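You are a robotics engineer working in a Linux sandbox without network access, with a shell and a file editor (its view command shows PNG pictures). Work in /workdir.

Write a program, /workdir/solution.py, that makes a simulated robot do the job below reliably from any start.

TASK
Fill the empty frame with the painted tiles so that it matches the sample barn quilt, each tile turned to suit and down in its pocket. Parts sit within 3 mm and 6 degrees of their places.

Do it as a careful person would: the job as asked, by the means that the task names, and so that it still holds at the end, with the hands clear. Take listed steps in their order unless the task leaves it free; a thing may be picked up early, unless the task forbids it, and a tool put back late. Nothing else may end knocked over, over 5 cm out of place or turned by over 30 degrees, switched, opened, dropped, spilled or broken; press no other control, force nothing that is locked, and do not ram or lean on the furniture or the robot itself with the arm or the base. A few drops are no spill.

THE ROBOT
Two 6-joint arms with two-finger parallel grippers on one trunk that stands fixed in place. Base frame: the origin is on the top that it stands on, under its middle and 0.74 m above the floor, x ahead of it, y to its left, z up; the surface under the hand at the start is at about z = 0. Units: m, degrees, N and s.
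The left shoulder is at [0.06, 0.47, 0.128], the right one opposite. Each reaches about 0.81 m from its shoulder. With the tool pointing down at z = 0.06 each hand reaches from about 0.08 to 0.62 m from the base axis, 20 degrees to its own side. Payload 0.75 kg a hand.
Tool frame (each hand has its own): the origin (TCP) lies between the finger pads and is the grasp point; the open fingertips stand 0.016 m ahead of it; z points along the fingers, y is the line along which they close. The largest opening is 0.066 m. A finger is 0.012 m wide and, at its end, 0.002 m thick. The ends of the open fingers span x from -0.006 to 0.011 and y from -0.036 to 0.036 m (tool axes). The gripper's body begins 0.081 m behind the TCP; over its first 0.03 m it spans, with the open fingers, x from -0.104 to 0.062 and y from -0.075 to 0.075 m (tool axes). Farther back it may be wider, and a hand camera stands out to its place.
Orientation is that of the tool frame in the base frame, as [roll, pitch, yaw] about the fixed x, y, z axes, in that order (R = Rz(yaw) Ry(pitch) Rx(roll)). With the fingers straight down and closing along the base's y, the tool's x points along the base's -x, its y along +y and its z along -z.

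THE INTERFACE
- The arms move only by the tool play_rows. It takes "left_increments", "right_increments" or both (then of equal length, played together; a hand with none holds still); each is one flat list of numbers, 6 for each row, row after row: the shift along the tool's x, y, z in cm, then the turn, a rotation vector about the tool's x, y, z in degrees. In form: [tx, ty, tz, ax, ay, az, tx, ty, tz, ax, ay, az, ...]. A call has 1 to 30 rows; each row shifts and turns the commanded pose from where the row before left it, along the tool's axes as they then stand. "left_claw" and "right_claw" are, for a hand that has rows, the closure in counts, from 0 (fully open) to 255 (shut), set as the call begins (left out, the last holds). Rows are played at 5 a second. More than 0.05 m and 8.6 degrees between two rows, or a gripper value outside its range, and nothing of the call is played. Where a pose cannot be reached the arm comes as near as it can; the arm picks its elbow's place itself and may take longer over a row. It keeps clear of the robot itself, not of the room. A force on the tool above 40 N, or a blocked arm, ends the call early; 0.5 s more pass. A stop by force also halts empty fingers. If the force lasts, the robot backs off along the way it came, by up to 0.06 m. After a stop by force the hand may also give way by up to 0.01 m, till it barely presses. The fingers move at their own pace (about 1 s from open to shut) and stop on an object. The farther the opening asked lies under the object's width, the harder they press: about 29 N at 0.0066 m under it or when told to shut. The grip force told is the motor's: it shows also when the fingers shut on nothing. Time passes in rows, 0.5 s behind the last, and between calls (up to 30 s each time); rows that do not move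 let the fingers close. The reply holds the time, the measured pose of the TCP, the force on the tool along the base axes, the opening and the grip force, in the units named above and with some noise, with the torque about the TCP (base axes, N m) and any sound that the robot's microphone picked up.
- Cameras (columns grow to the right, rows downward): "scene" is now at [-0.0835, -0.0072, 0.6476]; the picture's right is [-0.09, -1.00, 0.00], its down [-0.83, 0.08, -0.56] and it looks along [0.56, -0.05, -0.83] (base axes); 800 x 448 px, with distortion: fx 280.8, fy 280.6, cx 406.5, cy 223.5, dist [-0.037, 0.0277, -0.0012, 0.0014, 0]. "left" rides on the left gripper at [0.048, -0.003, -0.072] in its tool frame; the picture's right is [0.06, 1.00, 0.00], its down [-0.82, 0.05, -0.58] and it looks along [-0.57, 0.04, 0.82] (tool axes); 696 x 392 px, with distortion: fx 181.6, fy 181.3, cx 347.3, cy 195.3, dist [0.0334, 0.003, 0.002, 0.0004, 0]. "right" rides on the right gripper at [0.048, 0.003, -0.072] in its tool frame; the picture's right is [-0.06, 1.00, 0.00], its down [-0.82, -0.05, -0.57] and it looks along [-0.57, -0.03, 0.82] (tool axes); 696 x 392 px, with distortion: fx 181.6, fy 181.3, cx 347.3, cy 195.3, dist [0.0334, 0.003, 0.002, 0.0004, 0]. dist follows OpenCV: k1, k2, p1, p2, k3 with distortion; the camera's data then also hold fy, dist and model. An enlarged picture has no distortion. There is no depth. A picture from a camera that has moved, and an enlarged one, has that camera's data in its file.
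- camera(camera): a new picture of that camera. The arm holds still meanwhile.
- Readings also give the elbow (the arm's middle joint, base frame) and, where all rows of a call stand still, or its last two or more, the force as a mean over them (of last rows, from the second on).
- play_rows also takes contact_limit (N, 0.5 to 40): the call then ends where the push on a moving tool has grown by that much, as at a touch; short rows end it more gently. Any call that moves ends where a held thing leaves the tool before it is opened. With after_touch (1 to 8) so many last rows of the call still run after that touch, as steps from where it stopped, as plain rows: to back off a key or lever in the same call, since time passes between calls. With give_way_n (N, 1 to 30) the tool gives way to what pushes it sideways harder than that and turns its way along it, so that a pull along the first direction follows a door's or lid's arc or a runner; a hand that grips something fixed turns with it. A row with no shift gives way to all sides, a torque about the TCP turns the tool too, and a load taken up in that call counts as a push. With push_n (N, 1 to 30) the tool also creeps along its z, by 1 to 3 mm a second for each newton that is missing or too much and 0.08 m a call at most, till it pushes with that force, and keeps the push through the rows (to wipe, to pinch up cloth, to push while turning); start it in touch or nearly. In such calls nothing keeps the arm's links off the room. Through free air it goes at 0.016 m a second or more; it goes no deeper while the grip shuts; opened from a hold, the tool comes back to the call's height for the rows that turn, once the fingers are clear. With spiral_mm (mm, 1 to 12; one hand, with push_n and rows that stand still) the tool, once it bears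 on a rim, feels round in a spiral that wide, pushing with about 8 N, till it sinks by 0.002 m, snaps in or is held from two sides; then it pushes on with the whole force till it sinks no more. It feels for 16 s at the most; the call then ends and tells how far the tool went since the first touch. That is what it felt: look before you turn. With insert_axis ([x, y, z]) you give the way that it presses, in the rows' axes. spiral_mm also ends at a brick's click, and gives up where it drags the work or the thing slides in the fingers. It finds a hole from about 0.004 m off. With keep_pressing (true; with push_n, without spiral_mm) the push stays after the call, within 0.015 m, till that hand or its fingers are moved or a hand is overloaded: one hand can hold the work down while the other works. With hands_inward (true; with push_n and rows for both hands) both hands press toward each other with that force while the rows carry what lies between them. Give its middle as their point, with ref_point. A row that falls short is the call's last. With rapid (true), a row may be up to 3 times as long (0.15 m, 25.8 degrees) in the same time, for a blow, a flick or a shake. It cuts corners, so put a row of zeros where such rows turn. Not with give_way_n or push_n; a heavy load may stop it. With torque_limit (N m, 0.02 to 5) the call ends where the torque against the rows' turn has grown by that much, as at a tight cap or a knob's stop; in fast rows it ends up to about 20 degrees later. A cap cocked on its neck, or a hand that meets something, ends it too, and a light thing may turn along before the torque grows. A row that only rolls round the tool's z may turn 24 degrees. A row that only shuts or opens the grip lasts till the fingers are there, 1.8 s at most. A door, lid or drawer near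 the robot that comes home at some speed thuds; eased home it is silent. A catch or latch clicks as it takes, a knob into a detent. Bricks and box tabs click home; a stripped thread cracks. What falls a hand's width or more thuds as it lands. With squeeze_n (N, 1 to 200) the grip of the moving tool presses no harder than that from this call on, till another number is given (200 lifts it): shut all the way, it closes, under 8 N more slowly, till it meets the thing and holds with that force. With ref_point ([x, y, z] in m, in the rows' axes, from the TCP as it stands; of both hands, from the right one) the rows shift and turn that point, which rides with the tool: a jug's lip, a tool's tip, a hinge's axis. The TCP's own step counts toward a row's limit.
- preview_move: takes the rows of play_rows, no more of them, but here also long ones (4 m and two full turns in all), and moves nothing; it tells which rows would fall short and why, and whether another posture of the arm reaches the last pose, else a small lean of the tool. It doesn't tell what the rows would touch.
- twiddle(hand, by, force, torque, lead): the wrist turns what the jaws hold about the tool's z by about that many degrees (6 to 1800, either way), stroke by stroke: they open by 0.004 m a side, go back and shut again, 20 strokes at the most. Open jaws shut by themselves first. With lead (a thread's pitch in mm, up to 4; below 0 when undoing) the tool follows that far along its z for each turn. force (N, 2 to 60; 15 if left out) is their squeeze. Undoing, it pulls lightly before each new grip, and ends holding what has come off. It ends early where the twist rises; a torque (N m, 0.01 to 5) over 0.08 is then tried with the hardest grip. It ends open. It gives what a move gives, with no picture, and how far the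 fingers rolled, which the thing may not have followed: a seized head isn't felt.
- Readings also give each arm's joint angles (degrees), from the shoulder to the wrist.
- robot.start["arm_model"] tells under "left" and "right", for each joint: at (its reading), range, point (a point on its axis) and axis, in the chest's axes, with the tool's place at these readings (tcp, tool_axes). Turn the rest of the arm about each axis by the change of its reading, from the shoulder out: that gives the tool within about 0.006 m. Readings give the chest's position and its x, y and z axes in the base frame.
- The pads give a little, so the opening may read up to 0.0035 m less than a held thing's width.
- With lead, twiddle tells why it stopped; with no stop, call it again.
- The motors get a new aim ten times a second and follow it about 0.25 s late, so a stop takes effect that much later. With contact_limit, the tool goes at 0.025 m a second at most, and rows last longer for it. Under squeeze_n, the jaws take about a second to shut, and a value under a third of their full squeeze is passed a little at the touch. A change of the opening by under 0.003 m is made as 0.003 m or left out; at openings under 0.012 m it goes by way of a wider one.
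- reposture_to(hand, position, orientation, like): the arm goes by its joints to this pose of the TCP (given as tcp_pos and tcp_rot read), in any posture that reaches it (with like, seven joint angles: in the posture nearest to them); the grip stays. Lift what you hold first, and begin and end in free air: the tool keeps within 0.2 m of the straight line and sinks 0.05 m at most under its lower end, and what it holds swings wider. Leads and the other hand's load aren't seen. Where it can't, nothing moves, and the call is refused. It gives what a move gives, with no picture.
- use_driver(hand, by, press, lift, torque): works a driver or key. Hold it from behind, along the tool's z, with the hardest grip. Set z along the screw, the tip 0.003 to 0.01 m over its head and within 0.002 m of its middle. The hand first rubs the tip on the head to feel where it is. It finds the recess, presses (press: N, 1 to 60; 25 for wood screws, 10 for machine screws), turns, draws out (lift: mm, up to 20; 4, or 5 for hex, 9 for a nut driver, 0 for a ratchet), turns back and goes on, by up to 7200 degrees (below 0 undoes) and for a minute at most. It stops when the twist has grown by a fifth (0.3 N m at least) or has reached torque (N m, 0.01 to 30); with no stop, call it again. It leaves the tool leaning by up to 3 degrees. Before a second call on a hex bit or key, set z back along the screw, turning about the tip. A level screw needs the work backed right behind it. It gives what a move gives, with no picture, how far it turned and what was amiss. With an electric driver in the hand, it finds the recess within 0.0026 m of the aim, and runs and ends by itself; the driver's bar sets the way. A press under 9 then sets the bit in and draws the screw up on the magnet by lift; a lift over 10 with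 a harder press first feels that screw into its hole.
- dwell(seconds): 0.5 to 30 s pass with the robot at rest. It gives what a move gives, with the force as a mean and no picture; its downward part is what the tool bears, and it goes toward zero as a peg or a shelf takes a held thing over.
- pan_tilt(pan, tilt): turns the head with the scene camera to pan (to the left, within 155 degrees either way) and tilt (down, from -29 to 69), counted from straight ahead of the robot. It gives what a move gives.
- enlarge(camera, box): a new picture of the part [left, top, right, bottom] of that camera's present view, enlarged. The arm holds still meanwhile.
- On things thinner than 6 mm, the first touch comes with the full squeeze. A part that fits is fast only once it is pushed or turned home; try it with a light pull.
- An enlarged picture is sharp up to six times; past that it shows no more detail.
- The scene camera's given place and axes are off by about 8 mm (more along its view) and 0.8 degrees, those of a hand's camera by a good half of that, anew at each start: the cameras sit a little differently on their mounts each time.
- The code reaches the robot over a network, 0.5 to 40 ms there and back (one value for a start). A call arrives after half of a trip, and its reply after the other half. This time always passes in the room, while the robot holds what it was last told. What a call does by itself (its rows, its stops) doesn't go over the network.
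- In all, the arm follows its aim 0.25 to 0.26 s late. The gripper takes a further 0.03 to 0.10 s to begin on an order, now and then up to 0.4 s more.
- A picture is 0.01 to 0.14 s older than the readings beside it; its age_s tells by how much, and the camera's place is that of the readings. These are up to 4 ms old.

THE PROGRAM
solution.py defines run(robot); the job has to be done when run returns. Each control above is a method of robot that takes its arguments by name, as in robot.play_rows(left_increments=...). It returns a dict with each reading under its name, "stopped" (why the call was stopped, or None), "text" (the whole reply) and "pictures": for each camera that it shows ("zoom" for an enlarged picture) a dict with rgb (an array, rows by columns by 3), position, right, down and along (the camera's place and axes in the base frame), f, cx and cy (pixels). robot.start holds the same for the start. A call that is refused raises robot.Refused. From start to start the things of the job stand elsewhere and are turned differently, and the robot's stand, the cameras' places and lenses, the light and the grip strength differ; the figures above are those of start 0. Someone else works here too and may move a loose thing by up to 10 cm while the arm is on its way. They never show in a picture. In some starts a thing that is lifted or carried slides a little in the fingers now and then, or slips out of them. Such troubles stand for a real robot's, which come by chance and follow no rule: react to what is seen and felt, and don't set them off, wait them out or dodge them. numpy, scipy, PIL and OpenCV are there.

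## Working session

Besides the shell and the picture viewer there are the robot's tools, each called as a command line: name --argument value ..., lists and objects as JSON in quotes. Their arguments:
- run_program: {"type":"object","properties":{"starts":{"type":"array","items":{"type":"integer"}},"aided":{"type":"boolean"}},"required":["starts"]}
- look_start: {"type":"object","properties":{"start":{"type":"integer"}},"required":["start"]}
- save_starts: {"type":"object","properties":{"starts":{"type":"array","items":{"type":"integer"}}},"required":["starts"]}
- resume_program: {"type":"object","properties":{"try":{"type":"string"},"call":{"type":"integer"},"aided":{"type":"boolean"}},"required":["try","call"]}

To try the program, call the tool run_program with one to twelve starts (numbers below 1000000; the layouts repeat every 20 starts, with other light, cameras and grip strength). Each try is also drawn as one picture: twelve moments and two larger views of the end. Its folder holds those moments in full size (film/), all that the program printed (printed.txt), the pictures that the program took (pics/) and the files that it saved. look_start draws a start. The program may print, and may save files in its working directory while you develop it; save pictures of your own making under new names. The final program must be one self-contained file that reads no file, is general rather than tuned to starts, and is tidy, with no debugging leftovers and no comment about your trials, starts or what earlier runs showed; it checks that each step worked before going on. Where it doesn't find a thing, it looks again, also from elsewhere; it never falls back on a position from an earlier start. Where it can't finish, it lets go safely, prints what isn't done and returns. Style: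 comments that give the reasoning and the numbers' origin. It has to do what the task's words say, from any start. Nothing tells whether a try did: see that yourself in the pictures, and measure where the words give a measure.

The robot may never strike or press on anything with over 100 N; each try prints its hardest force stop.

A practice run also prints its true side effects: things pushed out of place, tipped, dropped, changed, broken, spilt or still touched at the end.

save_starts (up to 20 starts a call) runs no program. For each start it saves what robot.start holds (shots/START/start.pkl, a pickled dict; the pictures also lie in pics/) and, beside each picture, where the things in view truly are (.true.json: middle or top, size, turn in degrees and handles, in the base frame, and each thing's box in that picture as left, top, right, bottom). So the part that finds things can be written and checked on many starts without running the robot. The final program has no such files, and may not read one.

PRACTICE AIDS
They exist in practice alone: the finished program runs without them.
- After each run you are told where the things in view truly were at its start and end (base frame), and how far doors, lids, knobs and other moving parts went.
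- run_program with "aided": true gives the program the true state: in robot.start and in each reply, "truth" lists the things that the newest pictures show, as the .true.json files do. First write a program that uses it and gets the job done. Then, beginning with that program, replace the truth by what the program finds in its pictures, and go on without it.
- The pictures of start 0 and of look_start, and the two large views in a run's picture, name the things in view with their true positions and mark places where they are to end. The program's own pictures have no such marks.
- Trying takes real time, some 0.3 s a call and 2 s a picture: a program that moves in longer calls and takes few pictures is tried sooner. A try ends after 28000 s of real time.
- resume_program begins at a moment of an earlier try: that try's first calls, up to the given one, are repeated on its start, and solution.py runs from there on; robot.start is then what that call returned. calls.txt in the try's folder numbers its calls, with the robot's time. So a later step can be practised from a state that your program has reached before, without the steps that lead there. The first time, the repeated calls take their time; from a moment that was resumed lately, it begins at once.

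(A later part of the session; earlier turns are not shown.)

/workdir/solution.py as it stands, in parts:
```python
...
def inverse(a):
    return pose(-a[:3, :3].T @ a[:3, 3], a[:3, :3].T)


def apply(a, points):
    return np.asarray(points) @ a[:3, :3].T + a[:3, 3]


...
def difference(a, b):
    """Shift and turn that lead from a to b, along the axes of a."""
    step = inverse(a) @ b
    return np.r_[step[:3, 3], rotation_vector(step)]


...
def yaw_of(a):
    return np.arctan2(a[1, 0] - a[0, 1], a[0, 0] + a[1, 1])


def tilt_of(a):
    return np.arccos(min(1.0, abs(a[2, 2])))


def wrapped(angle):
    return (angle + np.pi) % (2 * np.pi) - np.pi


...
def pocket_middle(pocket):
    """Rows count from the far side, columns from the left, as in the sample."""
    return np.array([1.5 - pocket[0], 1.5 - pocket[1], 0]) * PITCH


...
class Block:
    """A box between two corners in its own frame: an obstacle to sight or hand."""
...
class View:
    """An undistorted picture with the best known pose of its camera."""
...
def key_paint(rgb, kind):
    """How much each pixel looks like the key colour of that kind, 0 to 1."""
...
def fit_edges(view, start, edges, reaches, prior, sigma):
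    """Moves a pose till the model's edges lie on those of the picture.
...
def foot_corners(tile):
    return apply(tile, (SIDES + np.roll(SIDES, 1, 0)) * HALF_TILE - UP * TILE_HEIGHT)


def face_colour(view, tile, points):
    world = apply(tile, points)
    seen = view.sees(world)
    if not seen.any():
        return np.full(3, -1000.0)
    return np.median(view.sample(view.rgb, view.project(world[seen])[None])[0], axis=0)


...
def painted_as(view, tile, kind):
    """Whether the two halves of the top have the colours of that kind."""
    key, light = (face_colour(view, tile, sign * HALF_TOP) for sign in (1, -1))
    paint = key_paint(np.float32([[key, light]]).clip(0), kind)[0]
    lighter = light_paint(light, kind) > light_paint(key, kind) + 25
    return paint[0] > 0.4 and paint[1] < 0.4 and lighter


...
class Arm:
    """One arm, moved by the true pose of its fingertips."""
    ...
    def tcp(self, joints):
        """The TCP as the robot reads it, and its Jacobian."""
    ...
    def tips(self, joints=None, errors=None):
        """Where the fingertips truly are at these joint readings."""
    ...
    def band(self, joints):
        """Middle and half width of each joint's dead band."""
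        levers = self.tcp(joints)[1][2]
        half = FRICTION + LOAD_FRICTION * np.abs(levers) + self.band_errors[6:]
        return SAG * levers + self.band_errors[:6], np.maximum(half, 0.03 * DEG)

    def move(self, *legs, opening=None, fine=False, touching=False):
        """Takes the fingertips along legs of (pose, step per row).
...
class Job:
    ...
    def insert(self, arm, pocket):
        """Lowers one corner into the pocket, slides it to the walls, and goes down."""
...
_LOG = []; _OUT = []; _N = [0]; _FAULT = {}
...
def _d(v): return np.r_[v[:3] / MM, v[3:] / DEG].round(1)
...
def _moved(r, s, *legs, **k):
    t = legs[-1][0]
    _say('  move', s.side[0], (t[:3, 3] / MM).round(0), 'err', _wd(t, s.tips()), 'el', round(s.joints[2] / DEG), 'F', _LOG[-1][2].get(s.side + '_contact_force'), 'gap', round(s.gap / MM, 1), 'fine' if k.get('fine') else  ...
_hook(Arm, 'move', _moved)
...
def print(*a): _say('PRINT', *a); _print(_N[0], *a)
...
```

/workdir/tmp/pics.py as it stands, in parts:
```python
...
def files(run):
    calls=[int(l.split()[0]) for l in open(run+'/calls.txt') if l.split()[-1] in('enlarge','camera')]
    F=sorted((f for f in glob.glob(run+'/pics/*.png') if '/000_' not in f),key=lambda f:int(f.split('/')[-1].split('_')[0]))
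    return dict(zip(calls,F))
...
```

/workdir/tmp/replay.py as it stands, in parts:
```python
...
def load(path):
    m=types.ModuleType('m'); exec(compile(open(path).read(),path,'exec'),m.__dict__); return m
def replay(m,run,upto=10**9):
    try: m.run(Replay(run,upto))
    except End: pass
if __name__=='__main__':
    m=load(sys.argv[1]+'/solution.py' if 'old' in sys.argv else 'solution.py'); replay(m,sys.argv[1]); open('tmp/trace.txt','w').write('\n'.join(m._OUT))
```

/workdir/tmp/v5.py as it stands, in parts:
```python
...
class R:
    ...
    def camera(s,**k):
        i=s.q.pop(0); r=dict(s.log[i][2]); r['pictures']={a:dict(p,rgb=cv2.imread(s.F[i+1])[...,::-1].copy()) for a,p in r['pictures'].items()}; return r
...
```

```bash
cd /workdir; awk '$1>=242 && $1<=262' runs/011_start0/trace.txt | cut -c1-250; echo; awk '$1>=354 && $1<=382' runs/011_start0/trace.txt | cut -c1-170; echo;  awk '$1>=400 && $1<=412' runs/011_start0/trace.txt | cut -c1-170; cat tmp/pics.py
```

```text
242   move r [ 270. -420.  240.] err [-1.7  1.3  0.4 -0.3  0.4  0. ] el 106 F [0.3, 1.2, -2.7] gap 42.9  
244   move l [398.  67.  70.] err [-1.   1.5 -3.1  0.3  0.  -0. ] el 61 F [-7.2, 9.3, -0.8] gap 56.0  
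245     tile 0.0 0 [0. 0. 0. 0. 0. 0.] z 25.0
245     tile 0.97 64 [ 0.8 -0.1  1.8 -0.1  1.5  2.5] z 26.8
246   move l [396.  66.  36.] err [-0.1  1.3 -3.4  0.3  0.1  0. ] el 63 F [-2.0, 2.0, 2.1] gap 56.0  
247     tile 0.97 64 [ 0.   0.2  0.1 -0.1  0.2  0. ] z 26.8
248   move l [396.  66.  21.] err [ 0.5 -0.3  0.7 -0.3 -0.4 -0. ] el 65 F [2.0, -2.5, 2.3] gap 56.0 fine 
249   claw 0 38.9 28.7 [395.4  66.5  20.2]
249 INSERT (1, 0) yaw 0
251   move l [323. -16.  58.] err [0.7 0.  1.  0.1 0.  0. ] el 54 F [0.9, -2.1, 3.2] gap 38.9  
252     tile 0.0 0 [0. 0. 0. 0. 0. 0.] z 63.8
252     tile 0.0 0 [0. 0. 0. 0. 0. 0.] z 63.4
252     tile 0.48 25 [ 1.1  0.4 -1.3  3.3 15.2  4.4] z 62.9
252     tile 0.0 0 [0. 0. 0. 0. 0. 0.] z 63.0
252     tile 0.58 28 [-7.1  0.6  4.2 -0.6 25.3 -1.6] z 68.8
252 PRINT Looking again: the tile does not sit in the fingers
252 SETDOWN
253   move l [128.   0.  25.] err [-0.7  0.8  0.6  0.2  0.2  0.4] el 83 F [0.0, -0.6, 2.9] gap 38.9  
254     tile 0.98 53 [ 1.  -0.2  2.3  0.6 -0.1  0.4] z 32.7
254   held [-1.3 -0.2 -7.1] change [-0.9 -0.2 -2.3 -0.6 -0.1 -0.4] feet [-0.6 -0.6 -0.1 -0. ]
255   move l [127.   0.   6.] err [ 0.5 -0.9  4.6 -0.2 -0.1  0.2] el 85 F [0.8, -2.2, 15.5] gap 38.9 fine T
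257   claw 52 51.9 0.1 [127.6  -0.8  10.6]
258   move l [128.  -1.  39.] err [-0.1 -1.1  1.6 -0.2 -0.1  0.3] el 83 F [0.2, -1.0, -4.7] gap 51.9  T
259   move l [270. 420. 240.] err [-2.6 -1.3  1.4 -0.  -0.3 -0. ] el 109 F [0.7, -0.6, -3.7] gap 51.9  
260     headtile 1.0 53 [ 1.6  1.2  0.2 -0.5 -0.3  0.1] z 33.2
260     headtile 0.91 52 [2.3 1.8 0.  0.2 0.  0.2] z 33.0
260     headtile 0.94 51 [ 2.1  1.5  0.1  0.1 -0.3  0.3] z 33.1
260     headtile 0.95 53 [ 2.   1.7 -0.   0.3 -0.1 -0.3] z 33.0

354   claw 0 38.9 28.5 [ 344.2 -343.1   20.5]
354 INSERT (1, 0) yaw 0
356   move r [323. -16.  58.] err [ 1.6  0.4 -0.2 -0.3  0.1 -0.1] el 50 F [1.5, 1.9, 2.1] gap 38.9  
357     tile 0.96 54 [0.4 0.  0.6 0.5 0.1 0.1] z 63.6
357   held [-0.1 -0.  -6.1] change [-0.5 -0.  -0.6 -0.5  0.1 -0.1] feet [30.7 32.7 30.7 28.7]
357   frame r 0.95 136 [ 1.4  0.6 -0.2 -0.1  0.   0.1]
358   move r [323. -15.  50.] err [ 1.7 -0.1  4.8  0.4 -0.1 -0. ] el 51 F [0.8, 2.2, 2.2] gap 38.9 fine 
359   move r [323. -15.  54.] err [ 0.8 -1.6  0.2 -0.1  0.2 -0. ] el 51 F [-3.1, -4.2, -1.2] gap 38.9 fine 
360   move r [323. -15.  54.] err [ 0.5 -2.2  1.6 -0.2  0.2 -0. ] el 51 F [-6.4, -11.4, -1.9] gap 38.9 fine 
361   move r [323. -15.  42.] err [ 1.5 -0.3  0.3  0.4 -0.1  0.1] el 53 F [2.0, 4.8, 1.5] gap 38.9 fine 
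362   move r [323. -15.  42.] err [ 1.  -1.   0.4  0.2  0.1  0.1] el 53 F [-3.5, -7.0, -1.0] gap 38.9 fine 
363   move r [323. -15.  42.] err [ 1.  -1.1  0.4  0.2  0.1  0.1] el 53 F [1.3, 2.2, 0.7] gap 38.9 fine 
364   move r [322. -14.  27.] err [ 2.1  0.1  3.2  0.3 -0.1  0.2] el 53 F [2.6, 5.8, 12.3] gap 38.9 fine T
365     tile 0.95 40 [-0.8 -0.   0.9  0.2 -9.2  0.3] z 37.3
365   held [ 0.7 -0.1 -7. ] change [ 0.8 -0.1 -0.9 -0.2 -9.2  0.3] feet [ 1.4 10.   8.2 -0.4]
366   move r [324. -14.  59.] err [ 1.7  0.7 -0.5 -0.1  0.1  0.1] el 49 F [3.3, 5.0, -2.9] gap 38.9  T
367     tile 0.95 52 [ 0.  0. -0. -0.  0. -0.] z 64.7
367   held [ 0.6 -0.1 -6.9] change [-0.  0.  0.  0.  0.  0.] feet [28.9 37.4 35.5 27. ]
367   frame r 0.93 130 [ 0.6  0.3 -0.6 -0.1 -0.   0. ]
368   move r [323. -15.  49.] err [ 2.9 -0.3 -0.3 -0.2  0.2 -0.1] el 38 F [-8.1, -13.4, -1.4] gap 38.9 fine 
369   move r [323. -15.  48.] err [ 1.7 -2.2  3.2 -0.7  0.5  0. ] el 38 F [-0.9, -0.9, 0.5] gap 38.9 fine 
370   move r [323. -15.  51.] err [ 1.8 -0.9  3.1 -0.6  0.3  0. ] el 37 F [1.4, 0.3, 1.3] gap 38.9 fine 
371   move r [323. -15.  41.] err [ 2.9  0.9  8.6 -0.3  0.  -0. ] el 37 F [2.7, 4.2, 1.9] gap 38.9 fine 
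372   move r [323. -15.  49.] err [ 0.7 -1.3  6.4 -1.   0.5 -0. ] el 36 F [-8.0, -12.6, -3.1] gap 38.9 fine 
373   move r [323. -15.  55.] err [ 0.7 -1.   1.8 -1.   0.5 -0. ] el 35 F [-3.6, -5.7, -2.2] gap 38.9 fine 
374   move r [321. -14.  26.] err [ 0.4  3.5 11.1  0.4  0.2  0.4] el 40 F [5.6, 8.9, 7.4] gap 38.9 fine T
375     tile 0.96 53 [ 0.1 -0.   0.3  0.1  3.2 -0.4] z 44.9
375   held [ 0.5 -0.1 -7.2] change [-0.1 -0.  -0.3 -0.2  3.2  0.2] feet [12.9 12.6 10.9 11.1]
376   move r [322. -11.  54.] err [ 0.8  0.2 -2.  -0.2 -0.  -0.1] el 36 F [-8.1, -11.2, -2.2] gap 38.9  T
377     tile 0.98 54 [ 0.1  0.  -0.2  0.1 -0.3  0.1] z 59.5
377   held [ 0.4 -0.1 -7. ] change [-0.1  0.   0.2 -0.1 -0.3 -0.1] feet [27.4 27.5 25.7 25.6]
377   frame r 0.93 140 [0.3 0.2 0.2 0.1 0.1 0.1]
378   move r [323. -16.  49.] err [-0.1 -0.5 -2.2 -0.6  0.3 -0.2] el 42 F [9.1, 16.2, 0.4] gap 38.9 fine 
379   move r [323. -16.  42.] err [-0.1 -0.2  1.7 -0.6  0.1  0.1] el 43 F [0.2, 0.2, -3.3] gap 38.9 fine 
380   move r [321. -14.  27.] err [ 2.4  0.3  6.5  0.3 -0.2 -0. ] el 45 F [6.0, 9.5, 1.6] gap 38.9 fine T
381     tile 1.0 44 [ 0.   0.  -0.  -0.1 -0.2 -0. ] z 40.4
381   held [ 0.4 -0.1 -7. ] change [-0.   0.   0.   0.1 -0.2  0. ] feet [7.2 9.5 7.6 5.3]
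382   claw 43 42.9 0.0 [323.5 -14.3  34.9]

400   move l [321. -59.  54.] err [ 0.3 -0.1  0.8 -0.3 -0.1  0.3] el 42 F [-3.8, 7.6, 0.6] gap 42.9  T
401     tile 1.0 54 [-0.3 -0.3  0.6 -0.1  0.7 -0.1] z 33.8
401 PICK right pink [206. 104.  24.] tilt 1 0 10 t 839.8
402   move l [270. 420. 240.] err [ 0.4 -1.1  1.1 -0.3 -0.5  0.1] el 108 F [2.2, -0.9, -2.8] gap 42.9  
404   move r [206. 104.  70.] err [ 1.5  1.3  2.3 -0.1 -0.2  0.1] el 34 F [6.7, 17.6, 1.5] gap 56.0  
405     tile 0.98 49 [-0.7  0.3  2.7 -1.2  2.8 -0.8] z 26.5
406   move r [202. 102.  35.] err [ 2.3  0.4 -1.7 -0.1 -0.   0. ] el 39 F [-2.6, -6.8, 0.9] gap 56.0  
407     tile 1.0 50 [ 0.   0.4  0.1 -0.3  0.5  0.1] z 26.6
408   move r [202. 102.  21.] err [ 1.9  1.1  6.2  0.3 -0.3  0.2] el 40 F [1.5, 3.3, 2.2] gap 56.0 fine 
409   move r [202. 102.  21.] err [ 1.2  1.3  4.9  0.2 -0.1  0.1] el 40 F [1.2, 6.6, 2.6] gap 56.0 fine T
410   move r [202. 102.  21.] err [ 1.   0.7  4.2 -0.   0.   0.2] el 39 F [3.0, 6.6, 1.0] gap 56.0 fine T
410 PRINT Looking again: the fingers did not get down beside the tile
412   move r [ 270. -420.  240.] err [-5.1  3.2 -2.7  0.1 -0.   0.2] el 108 F [0.5, 0.3, -4.8] gap 56.0  
import sys,cv2,glob; sys.path.insert(0,'tmp')
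from plot import grid
def files(run):
    calls=[int(l.split()[0]) for l in open(run+'/calls.txt') if l.split()[-1] in('enlarge','camera')]
    F=sorted((f for f in glob.glob(run+'/pics/*.png') if '/000_' not in f),key=lambda f:int(f.split('/')[-1].split('_')[0]))
    return dict(zip(calls,F))
if __name__=='__main__':
    ims=[];F=files(sys.argv[1])
    for i in sys.argv[2].split(','):
        im=cv2.resize(cv2.imread(F[int(i)]),(696,390)); cv2.putText(im,i,(5,20),0,.7,(0,255,0),2); ims.append(im)
    grid(ims,2,sys.argv[3] if len(sys.argv)>3 else 'tmp/a.png')
```

```bash
cd /workdir; cat > tmp/dump2.py <<'E'
"""dump2.py RUN: replays a run with its own program; saves moves and tile fits."""
import sys,pickle,copy,numpy as np; sys.path.insert(0,'tmp')
from replay import *
run=sys.argv[1]; m=load(run+'/solution.py'); M=[]; F=[]; I=[]
play=m.Arm.play; move=m.Arm.move; st={}
def mv(s,*legs,**k):
    st['k']=k; st['legs']=legs
    try: return move(s,*legs,**k)
    finally: st.clear()
def pl(s,aims,opening=None):
    d=dict(n=m._N[0],side=s.side,q0=s.joints.copy(),aim0=s.aim.copy(),aims=np.array(aims),k=st.get('k'),held=s.tile is not None,band=s.band(s.joints),be=s.band_errors.copy(),known=s.aim_known)
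    if st: d['target']=st['legs'][-1][0]; d['nlegs']=len(st['legs'])
    play(s,aims,opening)
    r=m._LOG[-1][2]
    d.update(q1=s.joints.copy(),J=s.tcp(s.joints)[1],W=np.r_[r[s.side+'_contact_force'],r[s.side+'_torque']],tips=s.tips(),band1=s.band(s.joints),t=r['time_s'])
    M.append(d)
m.Arm.play=pl; m.Arm.move=mv
ft=m.fit_tile
def f(view,guess,kind,sigma):
    r=ft(view,guess,kind,sigma)
    if view.camera[2,3]<.4:
        F.append(dict(n=m._N[0],camera=view.camera,f=view.f,centre=view.centre,free=np.packbits(view.free>.5),shape=view.free.shape,blocks=[(b.into,b.low,b.high) for b in view.blocks],guess=guess,kind=kind,sigma=sigma,pose=r.pose,share=r.share,caller=sys._getframe(1).f_code.co_name))
    return r
m.fit_tile=f
en=m.Job.entry
def e(s,pocket,frame,gap,height):
    st2.update(pocket=pocket,frame=frame); return en(s,pocket,frame,gap,height)
st2={}; m.Job.entry=e
mh=m.Job.measure_held
def h(s,arm,view):
    mh(s,arm,view)
    if sys._getframe(1).f_code.co_name=='insert': I.append(dict(n=m._N[0],pocket=st2['pocket'],frame=st2['frame'],tips=arm.tips(),held=arm.held,yaw=s.pattern[st2['pocket']][1],el=arm.joints[2],side=arm.side))
m.Job.measure_held=h
replay(m,run); pickle.dump((M,F,I),open('tmp/D_%s.pkl'%run.strip('/').split('/')[-1],'wb')); print(run,m._N[0],len(M),len(F),len(I))
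E
export OMP_NUM_THREADS=1 OPENBLAS_NUM_THREADS=1; (for s in 0 10; do python tmp/dump2.py runs/011_start$s | tail -1; done) & (for s in 3 16; do python tmp/dump2.py runs/011_start$s | tail -1; done); wait; python tmp/pics.py runs/011_start3 320,328 tmp/a.png;  python tmp/pics.py runs/011_start0 252,245 tmp/b.png; python -c "
import cv2,numpy as np; cv2.imwrite('tmp/a.png',np.vstack([cv2.imread('tmp/a.png'),cv2.imread('tmp/b.png')]))"
```

```text
runs/011_start0 610 379 153 56
runs/011_start3 457 271 100 31
runs/011_start10 447 261 112 36
runs/011_start16 421 263 107 40
```

View /workdir/tmp/a.png

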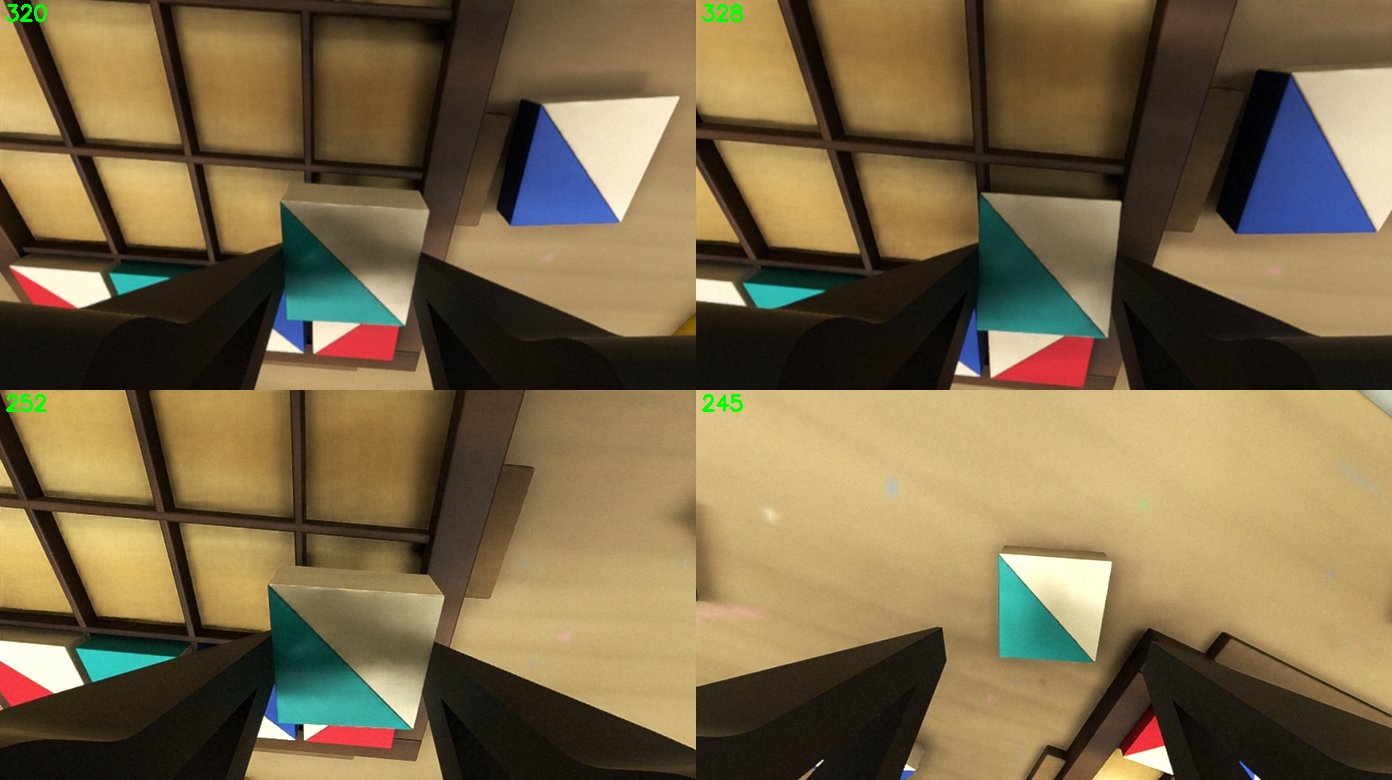

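```bash
cd /workdir; cat > tmp/cases.py <<'E'
import sys,pickle,cv2,glob,numpy as np; sys.path.insert(0,'tmp')
from pics import files
from replay import load
np.set_printoptions(precision=2,suppress=True,linewidth=200)
def cases(m,name):
    M,F,I=pickle.load(open('tmp/D_%s.pkl'%name,'rb')); P=files('runs/'+name)
    for c in F:
        def view(c=c):
            v=m.View(dict(f=c['f'],cx=c['centre'][0],cy=c['centre'][1],rgb=cv2.imread(P[c['n']])[...,::-1]),c['camera'])
            v.free=np.unpackbits(c['free'])[:np.prod(c['shape'])].reshape(c['shape']).astype(np.float32)
            v.blocks=[m.Block(m.inverse(a),b,d) for a,b,d in c['blocks']]
            return v
        c['view']=view; yield c
E
cat > tmp/q1.py <<'E'
from cases import *
m=load('solution.py')
for name,n in (('011_start0',252),('011_start3',320)):
    c=[c for c in cases(m,name) if c['n']==n][0]; v=c['view']()
    fit=m.fit_edges(v,c['guess'],m.tile_edges,(5,3.5,2.5,1.5,1),c['guess'],c['sigma'])
    key,light=(m.face_colour(v,fit.pose,s*m.HALF_TOP) for s in (1,-1))
    print(fit.share,fit.count,m._d(m.difference(c['guess'],fit.pose)),key,light,m.key_paint(np.float32([[key,light]]),c['kind']),m.painted_as(v,fit.pose,c['kind']))
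    print(cv2.cvtColor(np.float32([[key,light]])/255,cv2.COLOR_RGB2HSV))
E
PYTHONPATH=tmp python tmp/q1.py
```

```text
Traceback (most recent call last):
  File "/workdir/tmp/q1.py", line 1, in <module>
    from cases import *
  File "/workdir/tmp/cases.py", line 1, in <module>
    import sys,pickle,cv2,glob,numpy as np; sys.path.insert(0,'tmp')
    ^^^^^^^^^^^^^^^^^^^^^^^^^^^^^^^^^^^^^^
ModuleNotFoundError: No module named 'cv2'
```

```bash
cd /workdir; python tmp/q1.py
```

```text
0.9444444444444444 51 [-0.1  0.9  2.1  0.4 -0.1  0.3] [ 44.84 129.85 120.38] [111.89 100.55  69.15] [[1. 0.]] False
[[[173.32   0.65   0.51]
  [ 44.09   0.38   0.44]]]
1.0 53 [-0.   0.6  0.6 -0.3  0.6  0.1] [ 41.46 115.95 109.66] [98.53 87.58 63.23] [[1. 0.]] False
[[[174.93   0.64   0.45]
  [ 41.39   0.36   0.39]]]
```

```bash
cd /workdir; cat > tmp/q2.py <<'E'
import pickle,glob,numpy as np,sys; sys.path.insert(0,'tmp')
np.set_printoptions(precision=2,suppress=True,linewidth=220)
D=np.pi/180
for name in ('011_start0','011_start3','011_start10','011_start16'):
    M,F,I=pickle.load(open('tmp/D_%s.pkl'%name,'rb'))
    for side in('left','right'):
        R=[d for d in M if d['side']==side and d['known']]
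        X=np.array([d['aims'][-1]-d['q1'] for d in R]); T=np.array([d['J'].T@d['W'] for d in R]); L=np.array([d['J'][2] for d in R])
        out=[]
        for j in range(6):
            A=np.c_[X[:,j],np.ones(len(X)),L[:,j]] if j in(1,2,3) else np.c_[X[:,j],np.ones(len(X))]
            c=np.linalg.lstsq(A,T[:,j],rcond=None)[0]; out.append('%6.1f(%.2f)'%(c[0],(T[:,j]-A@c).std()))
        print(name,side,*out, 'final band',R[-1]['be']/D)
M,F,I=pickle.load(open('tmp/D_011_start0.pkl','rb'))
for d in M:
    if 354<=d['n']<=380 or 402<=d['n']<=410:
        mid,half=d['band1']
        print(d['n']+1,'daim',(d['aims'][-1]-d['aim0'])[:5]/D,'dq',(d['q1']-d['q0'])[:5]/D,'lead',((d['aims'][-1]-d['q1'])/D)[:5],'mid',mid[1:3]/D,'half',half[1:3]/D)
E
python tmp/q2.py
```

```text
011_start0 left  -15.4(0.32)  -34.0(1.88) -111.2(1.72)  -11.9(0.15)   61.3(1.42)   -0.4(0.03) final band [-0.04 -0.13 -0.21  0.11  0.08 -0.08  0.02  0.14 -0.03  0.06 -0.07 -0.04]
011_start0 right  -14.1(0.26)  -87.3(1.80)  -61.1(1.56)   -7.4(0.14)   14.4(0.99)   -0.7(0.03) final band [-0.14 -0.28  0.14 -0.14  0.14 -0.33  0.02  0.13 -0.1   0.08 -0.05 -0.09]
011_start3 left  -42.3(0.38)  -82.9(2.21)  -72.4(2.05)  -22.8(0.15)   21.7(1.29)   -1.6(0.03) final band [ 0.03  0.14 -0.02  0.07 -0.16  0.02  0.02 -0.   -0.04  0.14  0.01 -0.06]
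011_start3 right  -12.2(0.26) -108.7(1.83) -102.4(1.40)   -6.3(0.12)   10.9(0.95)   -1.7(0.03) final band [ 0.1   0.22  0.24 -0.28 -0.39  0.02 -0.01  0.11  0.03  0.06 -0.03 -0.08]
011_start10 left   -4.0(0.23)  -97.1(1.34) -103.5(1.08)   -9.2(0.12)   10.3(0.67)   -1.2(0.03) final band [-0.13  0.08  0.11 -0.03  0.   -0.26 -0.    0.02 -0.09  0.05 -0.09 -0.05]
011_start10 right  -20.7(0.25)  -75.1(1.26)  -97.2(1.25)   -8.5(0.12)    2.1(0.87)   -0.2(0.03) final band [-0.13  0.25 -0.16  0.05 -0.16 -0.08 -0.03 -0.1  -0.01  0.08 -0.04 -0.11]
011_start16 left  -12.1(0.28)  -83.5(1.65)  -74.7(1.34)  -11.1(0.13)   -1.1(0.80)   -0.8(0.03) final band [ 0.01 -0.39  0.56 -0.15 -0.12 -0.1   0.01 -0.01 -0.11  0.06 -0.05 -0.02]
011_start16 right  -31.7(0.30)  -88.5(1.85)  -51.0(1.60)   -9.5(0.14)   28.5(0.91)   -2.0(0.03) final band [ 0.    0.07 -0.37  0.19  0.52 -0.02 -0.02  0.01 -0.06  0.04  0.03 -0.08]
355 daim [ 36.88  36.45 -68.04  -4.51  32.12] dq [ 36.4   37.42 -69.46  -4.49  33.2 ] lead [-0.21 -1.48  1.4  -0.07 -0.92] mid [-1.68 -0.25] half [0.87 0.44]
358 daim [ 0.08  0.    0.41 -0.34 -0.74] dq [-0.04 -0.06  0.69 -0.12 -0.9 ] lead [-0.13 -1.45  1.19 -0.2  -0.84] mid [-1.78 -0.08] half [0.86 0.45]
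359 daim [ 0.    0.   -0.65 -0.01  1.1 ] dq [-0.    0.13 -0.17  0.    0.61] lead [-0.12 -1.59  0.71 -0.21 -0.36] mid [-1.8  -0.01] half [0.86 0.45]
360 daim [ 0.   -0.   -0.18  0.   -0.15] dq [ 0.02 -0.11  0.01 -0.05  0.19] lead [-0.14 -1.47  0.52 -0.16 -0.7 ] mid [-1.8  -0.01] half [0.86 0.45]
361 daim [-0.01 -0.    2.41 -0.02 -2.73] dq [-0.01  0.27  1.93  0.02 -2.88] lead [-0.13 -1.75  1.   -0.2  -0.56] mid [-1.8  -0.02] half [0.86 0.45]
362 daim [ 0.    0.   -0.39 -0.    0.42] dq [-0.02  0.05 -0.06  0.07  0.29] lead [-0.11 -1.79  0.67 -0.27 -0.43] mid [-1.81  0.05] half [0.86 0.45]
363 daim [ 0.   -0.   -0.06  0.    0.06] dq [-0.01 -0.02  0.06 -0.   -0.04] lead [-0.1  -1.77  0.55 -0.27 -0.33] mid [-1.81  0.05] half [0.86 0.45]
364 daim [-0.05  1.82  1.02 -0.01 -1.76] dq [ 0.23  0.89  0.64 -0.13 -1.7 ] lead [-0.38 -0.84  0.93 -0.15 -0.4 ] mid [-1.82  0.05] half [0.86 0.46]
366 daim [ 0.01 -2.83 -4.89  0.26  5.09] dq [-0.13 -0.34 -4.7   0.12  5.14] lead [-0.27 -3.29  0.63  0.04 -0.4 ] mid [-1.82  0.05] half [0.86 0.46]
368 daim [ -3.14   8.25 -10.03   7.5    8.79] dq [ -3.11   6.81 -10.72   7.51   9.29] lead [-0.28 -1.92  1.39  0.09 -0.94] mid [-1.82  0.07] half [0.86 0.46]
369 daim [ 0.38  0.   -0.65 -0.26  1.35] dq [ 0.01 -0.02 -0.42 -0.03  1.02] lead [ 0.08 -1.9   1.17 -0.14 -0.62] mid [-1.92  0.23] half [0.86 0.39]
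370 daim [ 0.   -0.   -0.45  0.    0.1 ] dq [ 0.11  0.18 -0.87 -0.09  0.49] lead [-0.02 -2.09  1.59 -0.05 -1.01] mid [-1.94  0.26] half [0.86 0.38]
371 daim [ 0.06  0.    1.45  0.26 -1.53] dq [ 0.04  0.23  0.26 -0.08 -0.91] lead [-0.   -2.32  2.78  0.29 -1.63] mid [-1.94  0.26] half [0.86 0.38]
372 daim [ 0.    0.01 -1.83  0.01  2.2 ] dq [ 0.05  0.14 -1.3   0.05  2.02] lead [-0.05 -2.45  2.26  0.25 -1.45] mid [-1.96  0.39] half [0.85 0.4 ]
373 daim [ 0.04 -0.   -1.34  0.05  0.92] dq [ 0.02  0.13 -0.5   0.    0.37] lead [-0.02 -2.58  1.41  0.29 -0.9 ] mid [-1.99  0.45] half [0.85 0.38]
374 daim [-0.1  -0.    5.27 -0.01 -5.56] dq [ 0.31 -0.4   4.41  0.46 -5.33] lead [-0.43 -2.19  2.28 -0.17 -1.13] mid [-2.    0.44] half [0.86 0.38]
376 daim [ 0.06  0.93 -5.23  0.02  4.25] dq [-0.    0.39 -3.56 -0.1   3.27] lead [-0.39 -1.55  0.45 -0.   -0.1 ] mid [-2.    0.44] half [0.86 0.38]
378 daim [ 0.97 -4.73  7.34 -2.74 -4.95] dq [ 0.64 -2.63  5.94 -2.54 -3.87] lead [-0.08 -3.61  1.8  -0.12 -1.14] mid [-1.99  0.44] half [0.85 0.38]
379 daim [ 0.    0.51  0.07  0.02 -0.36] dq [ 0.09  0.02  0.65 -0.2  -0.78] lead [-0.16 -3.11  1.22  0.09 -0.72] mid [-2.13  0.49] half [0.96 0.39]
380 daim [-0.09  0.    2.82  0.31 -3.28] dq [-0.05 -0.21  2.28  0.24 -2.98] lead [-0.2  -2.89  1.76  0.17 -1.02] mid [-2.14  0.49] half [0.97 0.39]
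403 daim [ 57.3   71.6  -69.63   5.46 -11.67] dq [ 56.05  74.65 -73.37   5.64  -9.81] lead [-0.06 -4.25  3.03  0.09 -1.65] mid [-2.28  0.42] half [1.05 0.39]
406 daim [-0.91  3.53  3.87  2.71 -3.24] dq [-0.66  0.92  5.63  2.45 -4.46] lead [-0.21 -1.87  1.76  0.23 -0.77] mid [-2.27  0.43] half [1.05 0.39]
408 daim [ 0.3   0.    1.37  0.46 -1.56] dq [ 0.06  0.18  0.95  0.22 -1.14] lead [ 0.09 -2.23  2.56  0.37 -1.39] mid [-2.48  0.63] half [1.01 0.39]
409 daim [ 0.05  0.   -0.1   0.04  0.15] dq [ 0.02  0.18 -0.    0.15 -0.07] lead [ 0.12 -2.41  2.46  0.25 -1.17] mid [-2.52  0.78] half [1.01 0.4 ]
410 daim [ 0.    0.   -0.37 -0.01  0.31] dq [-0.03  0.18 -0.24  0.04  0.36] lead [ 0.14 -2.58  2.33  0.2  -1.22] mid [-2.52  0.79] half [1.01 0.4 ]
411 daim [-56.61 -75.34  65.19  -8.91  16.03] dq [-55.3  -76.7   68.32  -8.48  14.46] lead [-1.16 -1.23 -0.8  -0.23  0.35] mid [-1.62  0.81] half [0.43 0.4 ]
```

```bash
cd /workdir; cat > tmp/q3.py <<'E'
from cases import *
m=load('solution.py'); D=m.DEG
rows=[]
for name in sys.argv[1:]:
    M,F,I=pickle.load(open('tmp/D_%s.pkl'%name,'rb'))
    byn={d['n']+1:d for d in M}
    prev=None
    for i in I:
        d=byn.get(i['n']-1)
        if d is None or not d['k'] or not (d['k'].get('fine') and d['k'].get('touching')): prev=i; continue
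        p=i['pocket']; low=np.array([1 if p[0]==0 else -1,1 if p[1]==0 else -1])
        def corners(T):
            c=m.apply(m.inverse(i['frame']),m.foot_corners(T))-m.pocket_middle(p); c[:,:2]*=low
            o=[np.argmax(c[:,0]*a+c[:,1]*b) for a,b in((1,1),(-1,1),(1,-1),(-1,-1))]
            return c[o]*1000
        c=corners(i['tips']@i['held']); d0=byn[i['n']-2]; c0=corners(d0['tips']@prev['held'])
        ax='x' if abs(i['tips'][0,1])>.7 else 'y'
        ok=c[:,2].max()<6.6
        rows.append((i['el']/D,'%s %d %s %s el %3d lean %2d close %s | start gap %s z %.1f | gap %s far %s z %s yaw %.1f %s'%(name[4:],i['n'],p,i['side'][0],i['el']/D,m.tilt_of(i['tips'])/D,ax,(20.5-c0[0,:2]).round(1),c0[0,2],(20.5-c[0,:2]).round(1),(20.5+c[3,:2]).round(1),c[:,2].round(1),m.wrapped(m.yaw_of(m.inverse(i['frame'])@i['tips']@i['held'])-i['yaw'])/D,'' if ok else 'FAIL')))
for r in sorted(rows): print(r[1])
E
python tmp/q3.py 011_start0 011_start3 011_start10 011_start16
```

```text
start0 46 (0, 0) l el  33 lean  5 close y | start gap [2.9 1.8] z 15.8 | gap [0.8 0.9] far [0.3 0.1] z [ 6.   8.7  7.3 10. ] yaw -0.0 FAIL
start3 375 (1, 0) r el  34 lean 14 close y | start gap [2.4 2.1] z 12.4 | gap [4.3 0.8] far [-2.8  0.5] z [ 2.5  7.9  4.7 10. ] yaw 0.0 FAIL
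start0 61 (0, 0) l el  37 lean  5 close y | start gap [2.2 0.2] z 18.9 | gap [0.7 0.8] far [0.5 0.3] z [2.7 4.8 4.4 6.5] yaw 0.1 
start16 292 (3, 0) r el  37 lean 13 close y | start gap [3.7 2.9] z 7.9 | gap [4.8 0.4] far [-2.6  0.7] z [ 0.2  8.8  1.8 10.5] yaw -0.1 FAIL
start0 53 (0, 0) l el  39 lean  5 close y | start gap [2.4 2.7] z 15.7 | gap [-0.6  1.1] far [ 1.7 -0. ] z [2.7 4.6 4.8 6.7] yaw 0.1 FAIL
start0 375 (1, 0) r el  39 lean  7 close y | start gap [2.7 3.3] z 29.1 | gap [-0.1 -2.8] far [1.1 3.9] z [11.5 11.2 13.2 13. ] yaw 0.0 FAIL
start0 587 (3, 2) l el  41 lean  7 close x | start gap [2.3 2.8] z 13.9 | gap [1.1 1.1] far [-0.1  0.1] z [0.4 2.4 2.6 4.6] yaw -0.1 
start16 139 (1, 1) l el  43 lean  4 close x | start gap [1.3 3.4] z 6.4 | gap [0.9 0.1] far [0.1 1.2] z [0.5 2.7 3.  5.2] yaw -0.2 
start10 267 (3, 0) r el  44 lean  7 close x | start gap [2.5 2.7] z 14.7 | gap [ 1.5 -1. ] far [-0.3  2.1] z [1.6 3.5 4.2 6.1] yaw -0.1 
start16 65 (0, 1) r el  44 lean  4 close x | start gap [1.4 2. ] z 14.8 | gap [ 1.1 -0.1] far [0.1 1.1] z [0.2 2.2 1.4 3.4] yaw -0.1 
start0 381 (1, 0) r el  45 lean  4 close y | start gap [2.  2.4] z 15.0 | gap [3.  0.1] far [-1.8  1. ] z [5.2 7.5 7.1 9.4] yaw -0.1 FAIL
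start16 242 (2, 2) l el  45 lean 13 close y | start gap [2.4 2.9] z 18.9 | gap [0.7 0.4] far [0.3 0.7] z [0.9 2.6 3.  4.7] yaw -0.1 
start0 570 (3, 1) l el  45 lean  5 close y | start gap [1.5 4. ] z 9.3 | gap [ 1.1 -0.4] far [-0.2  1.5] z [0.8 0.8 2.1 2.2] yaw -0.1 
start10 92 (0, 2) r el  45 lean  4 close x | start gap [0.7 0.9] z 5.3 | gap [ 1.8 -0.3] far [-0.6  1.4] z [0.3 2.4 2.3 4.4] yaw -0.1 
start0 398 (1, 1) l el  46 lean  7 close x | start gap [2.3 2.9] z 11.9 | gap [ 0.9 -0.3] far [-0.2  1.5] z [0.7 2.2 0.4 1.9] yaw -0.4 
start16 282 (3, 0) r el  47 lean  5 close y | start gap [2.8 1.7] z 11.9 | gap [ 3.8 -0.3] far [-2.   1.5] z [0.3 8.1 1.5 9.3] yaw 0.1 FAIL
start16 396 (3, 2) l el  49 lean  3 close x | start gap [1.7 2.6] z 17.0 | gap [1.5 0.6] far [-0.6  0.7] z [0.  2.3 1.8 4.1] yaw -0.3 
start16 131 (1, 1) l el  49 lean  3 close x | start gap [2.2 3.1] z 14.8 | gap [3.5 0.5] far [-1.8 -0.1] z [5.2 8.5 5.  8.3] yaw 0.9 FAIL
start3 366 (1, 0) r el  50 lean  5 close y | start gap [1.7 2.2] z 13.1 | gap [4.3 0.6] far [-2.2  0.6] z [-0.5  8.3  1.   9.8] yaw 0.1 FAIL
start0 365 (1, 0) r el  53 lean  4 close y | start gap [3.1 3.2] z 13.7 | gap [5.  0.5] far [-3.   0.8] z [-0.3  8.3  1.5 10.1] yaw 0.2 FAIL
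start3 45 (0, 0) r el  54 lean  6 close x | start gap [2.5 2.4] z 13.0 | gap [-0.2  0.1] far [1.3 1. ] z [-0.5  1.5  1.1  3.1] yaw -0.0 
start16 275 (3, 0) r el  54 lean  4 close y | start gap [2.8 2.2] z 14.5 | gap [ 4.8 -0.1] far [-2.8  1.3] z [-0.   8.1  1.5  9.6] yaw -0.0 FAIL
start16 224 (2, 1) l el  54 lean  6 close y | start gap [1.5 1.9] z 11.1 | gap [0.4 0. ] far [0.6 1.1] z [0.9 1.2 3.1 3.4] yaw -0.0 
start10 167 (1, 2) l el  56 lean  5 close y | start gap [2.5 1.8] z 15.7 | gap [0.4 0.5] far [0.7 0.6] z [0.4 1.5 2.9 4.1] yaw -0.0 
start0 492 (2, 1) l el  57 lean  8 close x | start gap [2.8 3.1] z 10.3 | gap [1.3 0.7] far [-0.3  0.6] z [-0.3  1.9  2.4  4.6] yaw -0.2 
start16 218 (2, 1) l el  58 lean  4 close y | start gap [1.3 2.7] z 18.7 | gap [2.8 0.1] far [-1.7  0.9] z [6.8 8.8 7.3 9.3] yaw -0.0 FAIL
start3 328 (1, 0) l el  58 lean  5 close y | start gap [-0.3  3.6] z 17.3 | gap [13.3  2. ] far [-7.8 -0.1] z [-0.8 17.9  0.9 19.6] yaw 0.8 FAIL
start16 45 (0, 0) l el  58 lean  4 close y | start gap [2.1 2.3] z 13.2 | gap [1.1 0.7] far [0.3 0.2] z [0.4 2.4 2.9 4.9] yaw 0.3 
start3 358 (1, 0) r el  59 lean  4 close y | start gap [1.4 2.2] z 15.2 | gap [4.9 1.2] far [-2.8  0. ] z [-0.2  8.1  1.7  9.9] yaw -0.0 FAIL
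start10 284 (3, 1) r el  62 lean  4 close y | start gap [2.3 1.6] z 15.5 | gap [ 0.6 -0.4] far [0.5 1.4] z [0.7 0.8 2.4 2.5] yaw 0.0 
start10 111 (0, 3) r el  64 lean  4 close x | start gap [2.3 0.6] z 10.3 | gap [2.7 1.2] far [-2.   0.3] z [4.8 7.9 4.7 7.8] yaw 0.6 FAIL
start16 80 (0, 2) r el  64 lean  4 close x | start gap [1.2 2.2] z 12.8 | gap [0.7 0.7] far [0.5 0.3] z [1.3 3.3 3.2 5.2] yaw -0.1 
start3 63 (0, 1) r el  64 lean  4 close x | start gap [1.4 2.4] z 13.4 | gap [0.8 0.6] far [0.5 0.1] z [-0.2  1.5  0.7  2.3] yaw -0.4 
start0 79 (0, 1) r el  65 lean  4 close x | start gap [1.7 1.9] z 8.4 | gap [0.6 0.3] far [0.6 0.8] z [-0.1  1.7  1.9  3.7] yaw -0.1 
start10 72 (0, 1) l el  65 lean  6 close x | start gap [1.7 2.2] z 13.4 | gap [0.3 0.7] far [1.  0.3] z [-0.6  1.4  1.7  3.6] yaw -0.2 
start0 551 (3, 0) r el  66 lean  7 close y | start gap [2.5 2.4] z 10.4 | gap [0.7 0.9] far [0.3 0.2] z [-0.1  1.7  1.8  3.5] yaw 0.0 
start16 380 (3, 1) l el  68 lean  4 close y | start gap [2.7 2.2] z 12.1 | gap [1.  0.7] far [-0.1  0.5] z [0.2 0.7 1.8 2.2] yaw -0.2 
start10 234 (2, 2) r el  69 lean  4 close x | start gap [1.8 1.9] z 11.7 | gap [ 0.4 -0.1] far [0.5 1.4] z [-0.6  1.3  0.   2. ] yaw -0.3 
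start10 150 (1, 1) l el  69 lean  4 close x | start gap [1.8 1.9] z 15.5 | gap [ 0.7 -0.1] far [0.2 1.3] z [0.3 1.7 0.4 1.7] yaw -0.2 
start0 339 (0, 3) r el  69 lean 14 close x | start gap [3.3 1.4] z 15.3 | gap [-0.1  0.9] far [ 1.6 -0.2] z [5.1 7.3 6.3 8.5] yaw -0.5 FAIL
start10 304 (3, 2) l el  69 lean  4 close x | start gap [2.7 2.8] z 14.5 | gap [ 2.1 -1. ] far [-1.   2.1] z [-0.3  1.8  1.5  3.6] yaw 0.0 
start10 117 (0, 3) r el  70 lean  7 close x | start gap [1.9 1.9] z 14.2 | gap [0.9 0.7] far [0.1 0.5] z [-0.4  1.6  1.7  3.7] yaw 0.2 
start10 54 (0, 0) l el  70 lean  6 close y | start gap [1.5 2.2] z 13.9 | gap [0.6 0.1] far [0.7 0.8] z [0.6 2.4 2.7 4.5] yaw 0.3 
start0 125 (0, 3) r el  70 lean 14 close x | start gap [2.5 1.8] z 12.7 | gap [0.8 3.1] far [ 0.6 -2. ] z [3.8 5.9 7.9 9.9] yaw -0.3 FAIL
start0 475 (2, 0) l el  72 lean  6 close y | start gap [2.  1.2] z 11.5 | gap [0.2 0.5] far [1.  0.5] z [0.8 3.2 3.1 5.5] yaw -0.1 
start16 112 (1, 0) l el  73 lean  3 close y | start gap [2.3 1.8] z 13.4 | gap [0.8 0.1] far [0.1 1.1] z [-0.4  1.4  1.2  3.1] yaw 0.2 
start10 48 (0, 0) l el  73 lean  4 close y | start gap [2.2 3. ] z 14.3 | gap [0.2 3.4] far [ 0.5 -2. ] z [5.1 4.7 8.1 7.6] yaw -0.5 FAIL
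start0 545 (3, 0) r el  73 lean  3 close y | start gap [2.3 1.6] z 13.4 | gap [ 4.2 -0.3] far [-2.4  1.5] z [-0.1  8.   0.7  8.8] yaw 0.2 FAIL
start0 468 (2, 0) l el  75 lean 13 close y | start gap [2.7 2.5] z 15.4 | gap [3.4 1.1] far [-1.8  0.4] z [-0.2  7.5  1.3  9. ] yaw 0.5 FAIL
start0 95 (0, 2) r el  76 lean  4 close x | start gap [2.7 1.6] z 11.9 | gap [0.4 0.7] far [0.8 0.4] z [-0.1  2.   2.   4.2] yaw -0.1 
start10 186 (1, 3) r el  76 lean  4 close x | start gap [2.8 0.7] z 12.3 | gap [0.1 0.5] far [0.7 0.7] z [0.1 1.6 0.5 2.1] yaw -0.3 
start16 95 (0, 3) r el  76 lean  3 close x | start gap [2.1 2.4] z 14.7 | gap [0.6 1.1] far [ 0.6 -0.1] z [-0.3  1.8  1.7  3.9] yaw -0.2 
start3 107 (0, 3) r el  77 lean  9 close x | start gap [2.7 1.7] z 12.3 | gap [0.4 3.6] far [ 0.9 -2.2] z [1.2 2.8 7.5 9.1] yaw -0.3 FAIL
start10 218 (2, 1) l el  77 lean  4 close y | start gap [2.6 1.5] z 14.0 | gap [1.1 0.4] far [-0.1  0.7] z [0.5 0.9 2.  2.4] yaw -0.1 
start3 78 (0, 2) r el  79 lean  3 close x | start gap [2.5 2.6] z 12.8 | gap [0.6 1.2] far [ 0.5 -0.2] z [-0.2  1.6  1.   2.8] yaw -0.1 
start3 237 (0, 3) r el  79 lean  7 close x | start gap [2.6 2.1] z 10.6 | gap [0.3 2.4] far [ 0.8 -1.2] z [3.8 5.5 7.2 8.9] yaw -0.1 FAIL
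start0 119 (0, 3) r el  79 lean  5 close x | start gap [2.2 1.9] z 13.4 | gap [0.5 4. ] far [ 1.2 -2.6] z [-0.3  1.4  7.4  9.1] yaw -0.6 FAIL
start0 331 (0, 3) r el  79 lean  5 close x | start gap [2.9 1.5] z 10.4 | gap [0.4 4.6] far [ 1.2 -3. ] z [-0.1  1.5  7.9  9.4] yaw -0.6 FAIL
start3 100 (0, 3) r el  83 lean  3 close x | start gap [2.3 2.3] z 14.7 | gap [0.5 3.7] far [ 0.6 -1.9] z [0.5 2.1 7.2 8.9] yaw 0.1 FAIL
start3 307 (0, 3) r el  83 lean  3 close x | start gap [3.7 0.8] z 10.5 | gap [0.6 0.6] far [0.6 0.4] z [0.2 2.1 2.3 4.2] yaw -0.1 
start16 192 (2, 0) l el  84 lean  4 close y | start gap [2.5 2.1] z 13.4 | gap [-0.1  0.6] far [1.2 0.5] z [0.3 2.  2.3 4. ] yaw 0.0 
start0 511 (2, 2) r el  85 lean 17 close y | start gap [1.6 2.3] z 13.3 | gap [ 0.2 -0.6] far [1.  1.4] z [0.2 0.3 1.7 1.8] yaw 0.2 
start0 238 (0, 3) r el  86 lean  4 close x | start gap [2.9 2.8] z 13.8 | gap [0.8 0.4] far [0.3 0.6] z [-0.5  1.4 -0.6  1.3] yaw 0.0 
start10 250 (2, 3) r el  86 lean  4 close y | start gap [2.9 1.7] z 14.0 | gap [0.  0.3] far [1.  0.8] z [-0.   2.1  2.   4.1] yaw -0.1 
start3 229 (0, 3) r el  86 lean  2 close x | start gap [2.4 2.3] z 13.0 | gap [0.6 4.2] far [ 0.8 -2.6] z [-0.7  0.6  7.1  8.5] yaw -0.4 FAIL
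start0 113 (0, 3) r el  86 lean  4 close x | start gap [2.5 1.8] z 13.2 | gap [1. 4.] far [ 0.7 -2.7] z [-0.6  0.8  7.3  8.7] yaw -0.9 FAIL
start0 323 (0, 3) r el  86 lean  4 close x | start gap [2.3 1.5] z 14.7 | gap [0.9 4.2] far [ 0.8 -2.8] z [-0.7  0.9  7.   8.6] yaw -0.7 FAIL
start10 133 (1, 0) l el  87 lean  4 close y | start gap [1.8 2.2] z 13.6 | gap [0.3 0.6] far [0.6 0.8] z [-0.2  1.8  2.   4. ] yaw 0.3 
start3 223 (0, 3) r el  87 lean  4 close x | start gap [2.6 1.9] z 10.3 | gap [0.2 3.4] far [ 1.  -2.2] z [3.4 5.2 7.1 8.9] yaw -0.1 FAIL
start3 299 (0, 3) r el  88 lean  3 close x | start gap [2.9 1.9] z 13.3 | gap [-0.5  4.7] far [ 1.5 -3. ] z [1.5 3.  7.  8.5] yaw 0.3 FAIL
start3 94 (0, 3) r el  88 lean  3 close x | start gap [2.3 2.5] z 13.0 | gap [0.6 1.2] far [0.7 0.1] z [-0.5  1.1  5.2  6.8] yaw -0.3 FAIL
start16 175 (1, 3) r el  89 lean  4 close y | start gap [1.6 1.7] z 13.7 | gap [-0.7 -0.1] far [1.6 1.3] z [0.  0.8 2.3 3. ] yaw -0.2 
start10 322 (3, 3) r el  91 lean  5 close y | start gap [1.6 2.2] z 13.6 | gap [0.4 0.1] far [0.7 0.9] z [-0.1  1.   1.8  2.8] yaw 0.1 
start0 432 (1, 2) r el  95 lean 13 close y | start gap [2.2 2.5] z 13.6 | gap [-0.3 -0.1] far [1.3 1.2] z [0.1 0.4 2.2 2.4] yaw -0.0 
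start16 260 (2, 3) r el  96 lean  4 close x | start gap [1.7 1.4] z 13.0 | gap [-0.4  0.8] far [1.3 0.4] z [-1.3  1.3 -0.1  2.5] yaw -0.2 
start10 202 (2, 0) l el  96 lean  4 close y | start gap [3. 2.] z 13.4 | gap [0.7 0.1] far [0.3 1. ] z [0.1 1.3 2.  3.2] yaw 0.0 
start0 448 (1, 3) r el  97 lean  3 close y | start gap [2.1 2.8] z 10.6 | gap [0.8 0.9] far [0.2 0.3] z [0.  1.7 1.9 3.6] yaw -0.2 
start16 159 (1, 2) r el  98 lean 23 close x | start gap [2.1 2.2] z 14.2 | gap [0.3 1.1] far [0.6 0.1] z [-0.4  1.7  0.3  2.4] yaw -0.2 
start16 415 (3, 3) r el 102 lean  3 close y | start gap [1.1 1.7] z 13.5 | gap [0.8 0.2] far [0.2 1. ] z [-0.   1.2  2.   3.2] yaw -0.2 
start0 528 (2, 3) r el 107 lean  4 close y | start gap [1.6 2.3] z 13.8 | gap [0.2 0.2] far [0.9 0.9] z [0.2 1.9 2.5 4.2] yaw -0.1 
start0 604 (3, 3) r el 112 lean  4 close y | start gap [1.8 2.3] z 13.1 | gap [ 0.1 -0.4] far [0.9 1.4] z [0.5 0.4 2.6 2.5] yaw 0.0 
```

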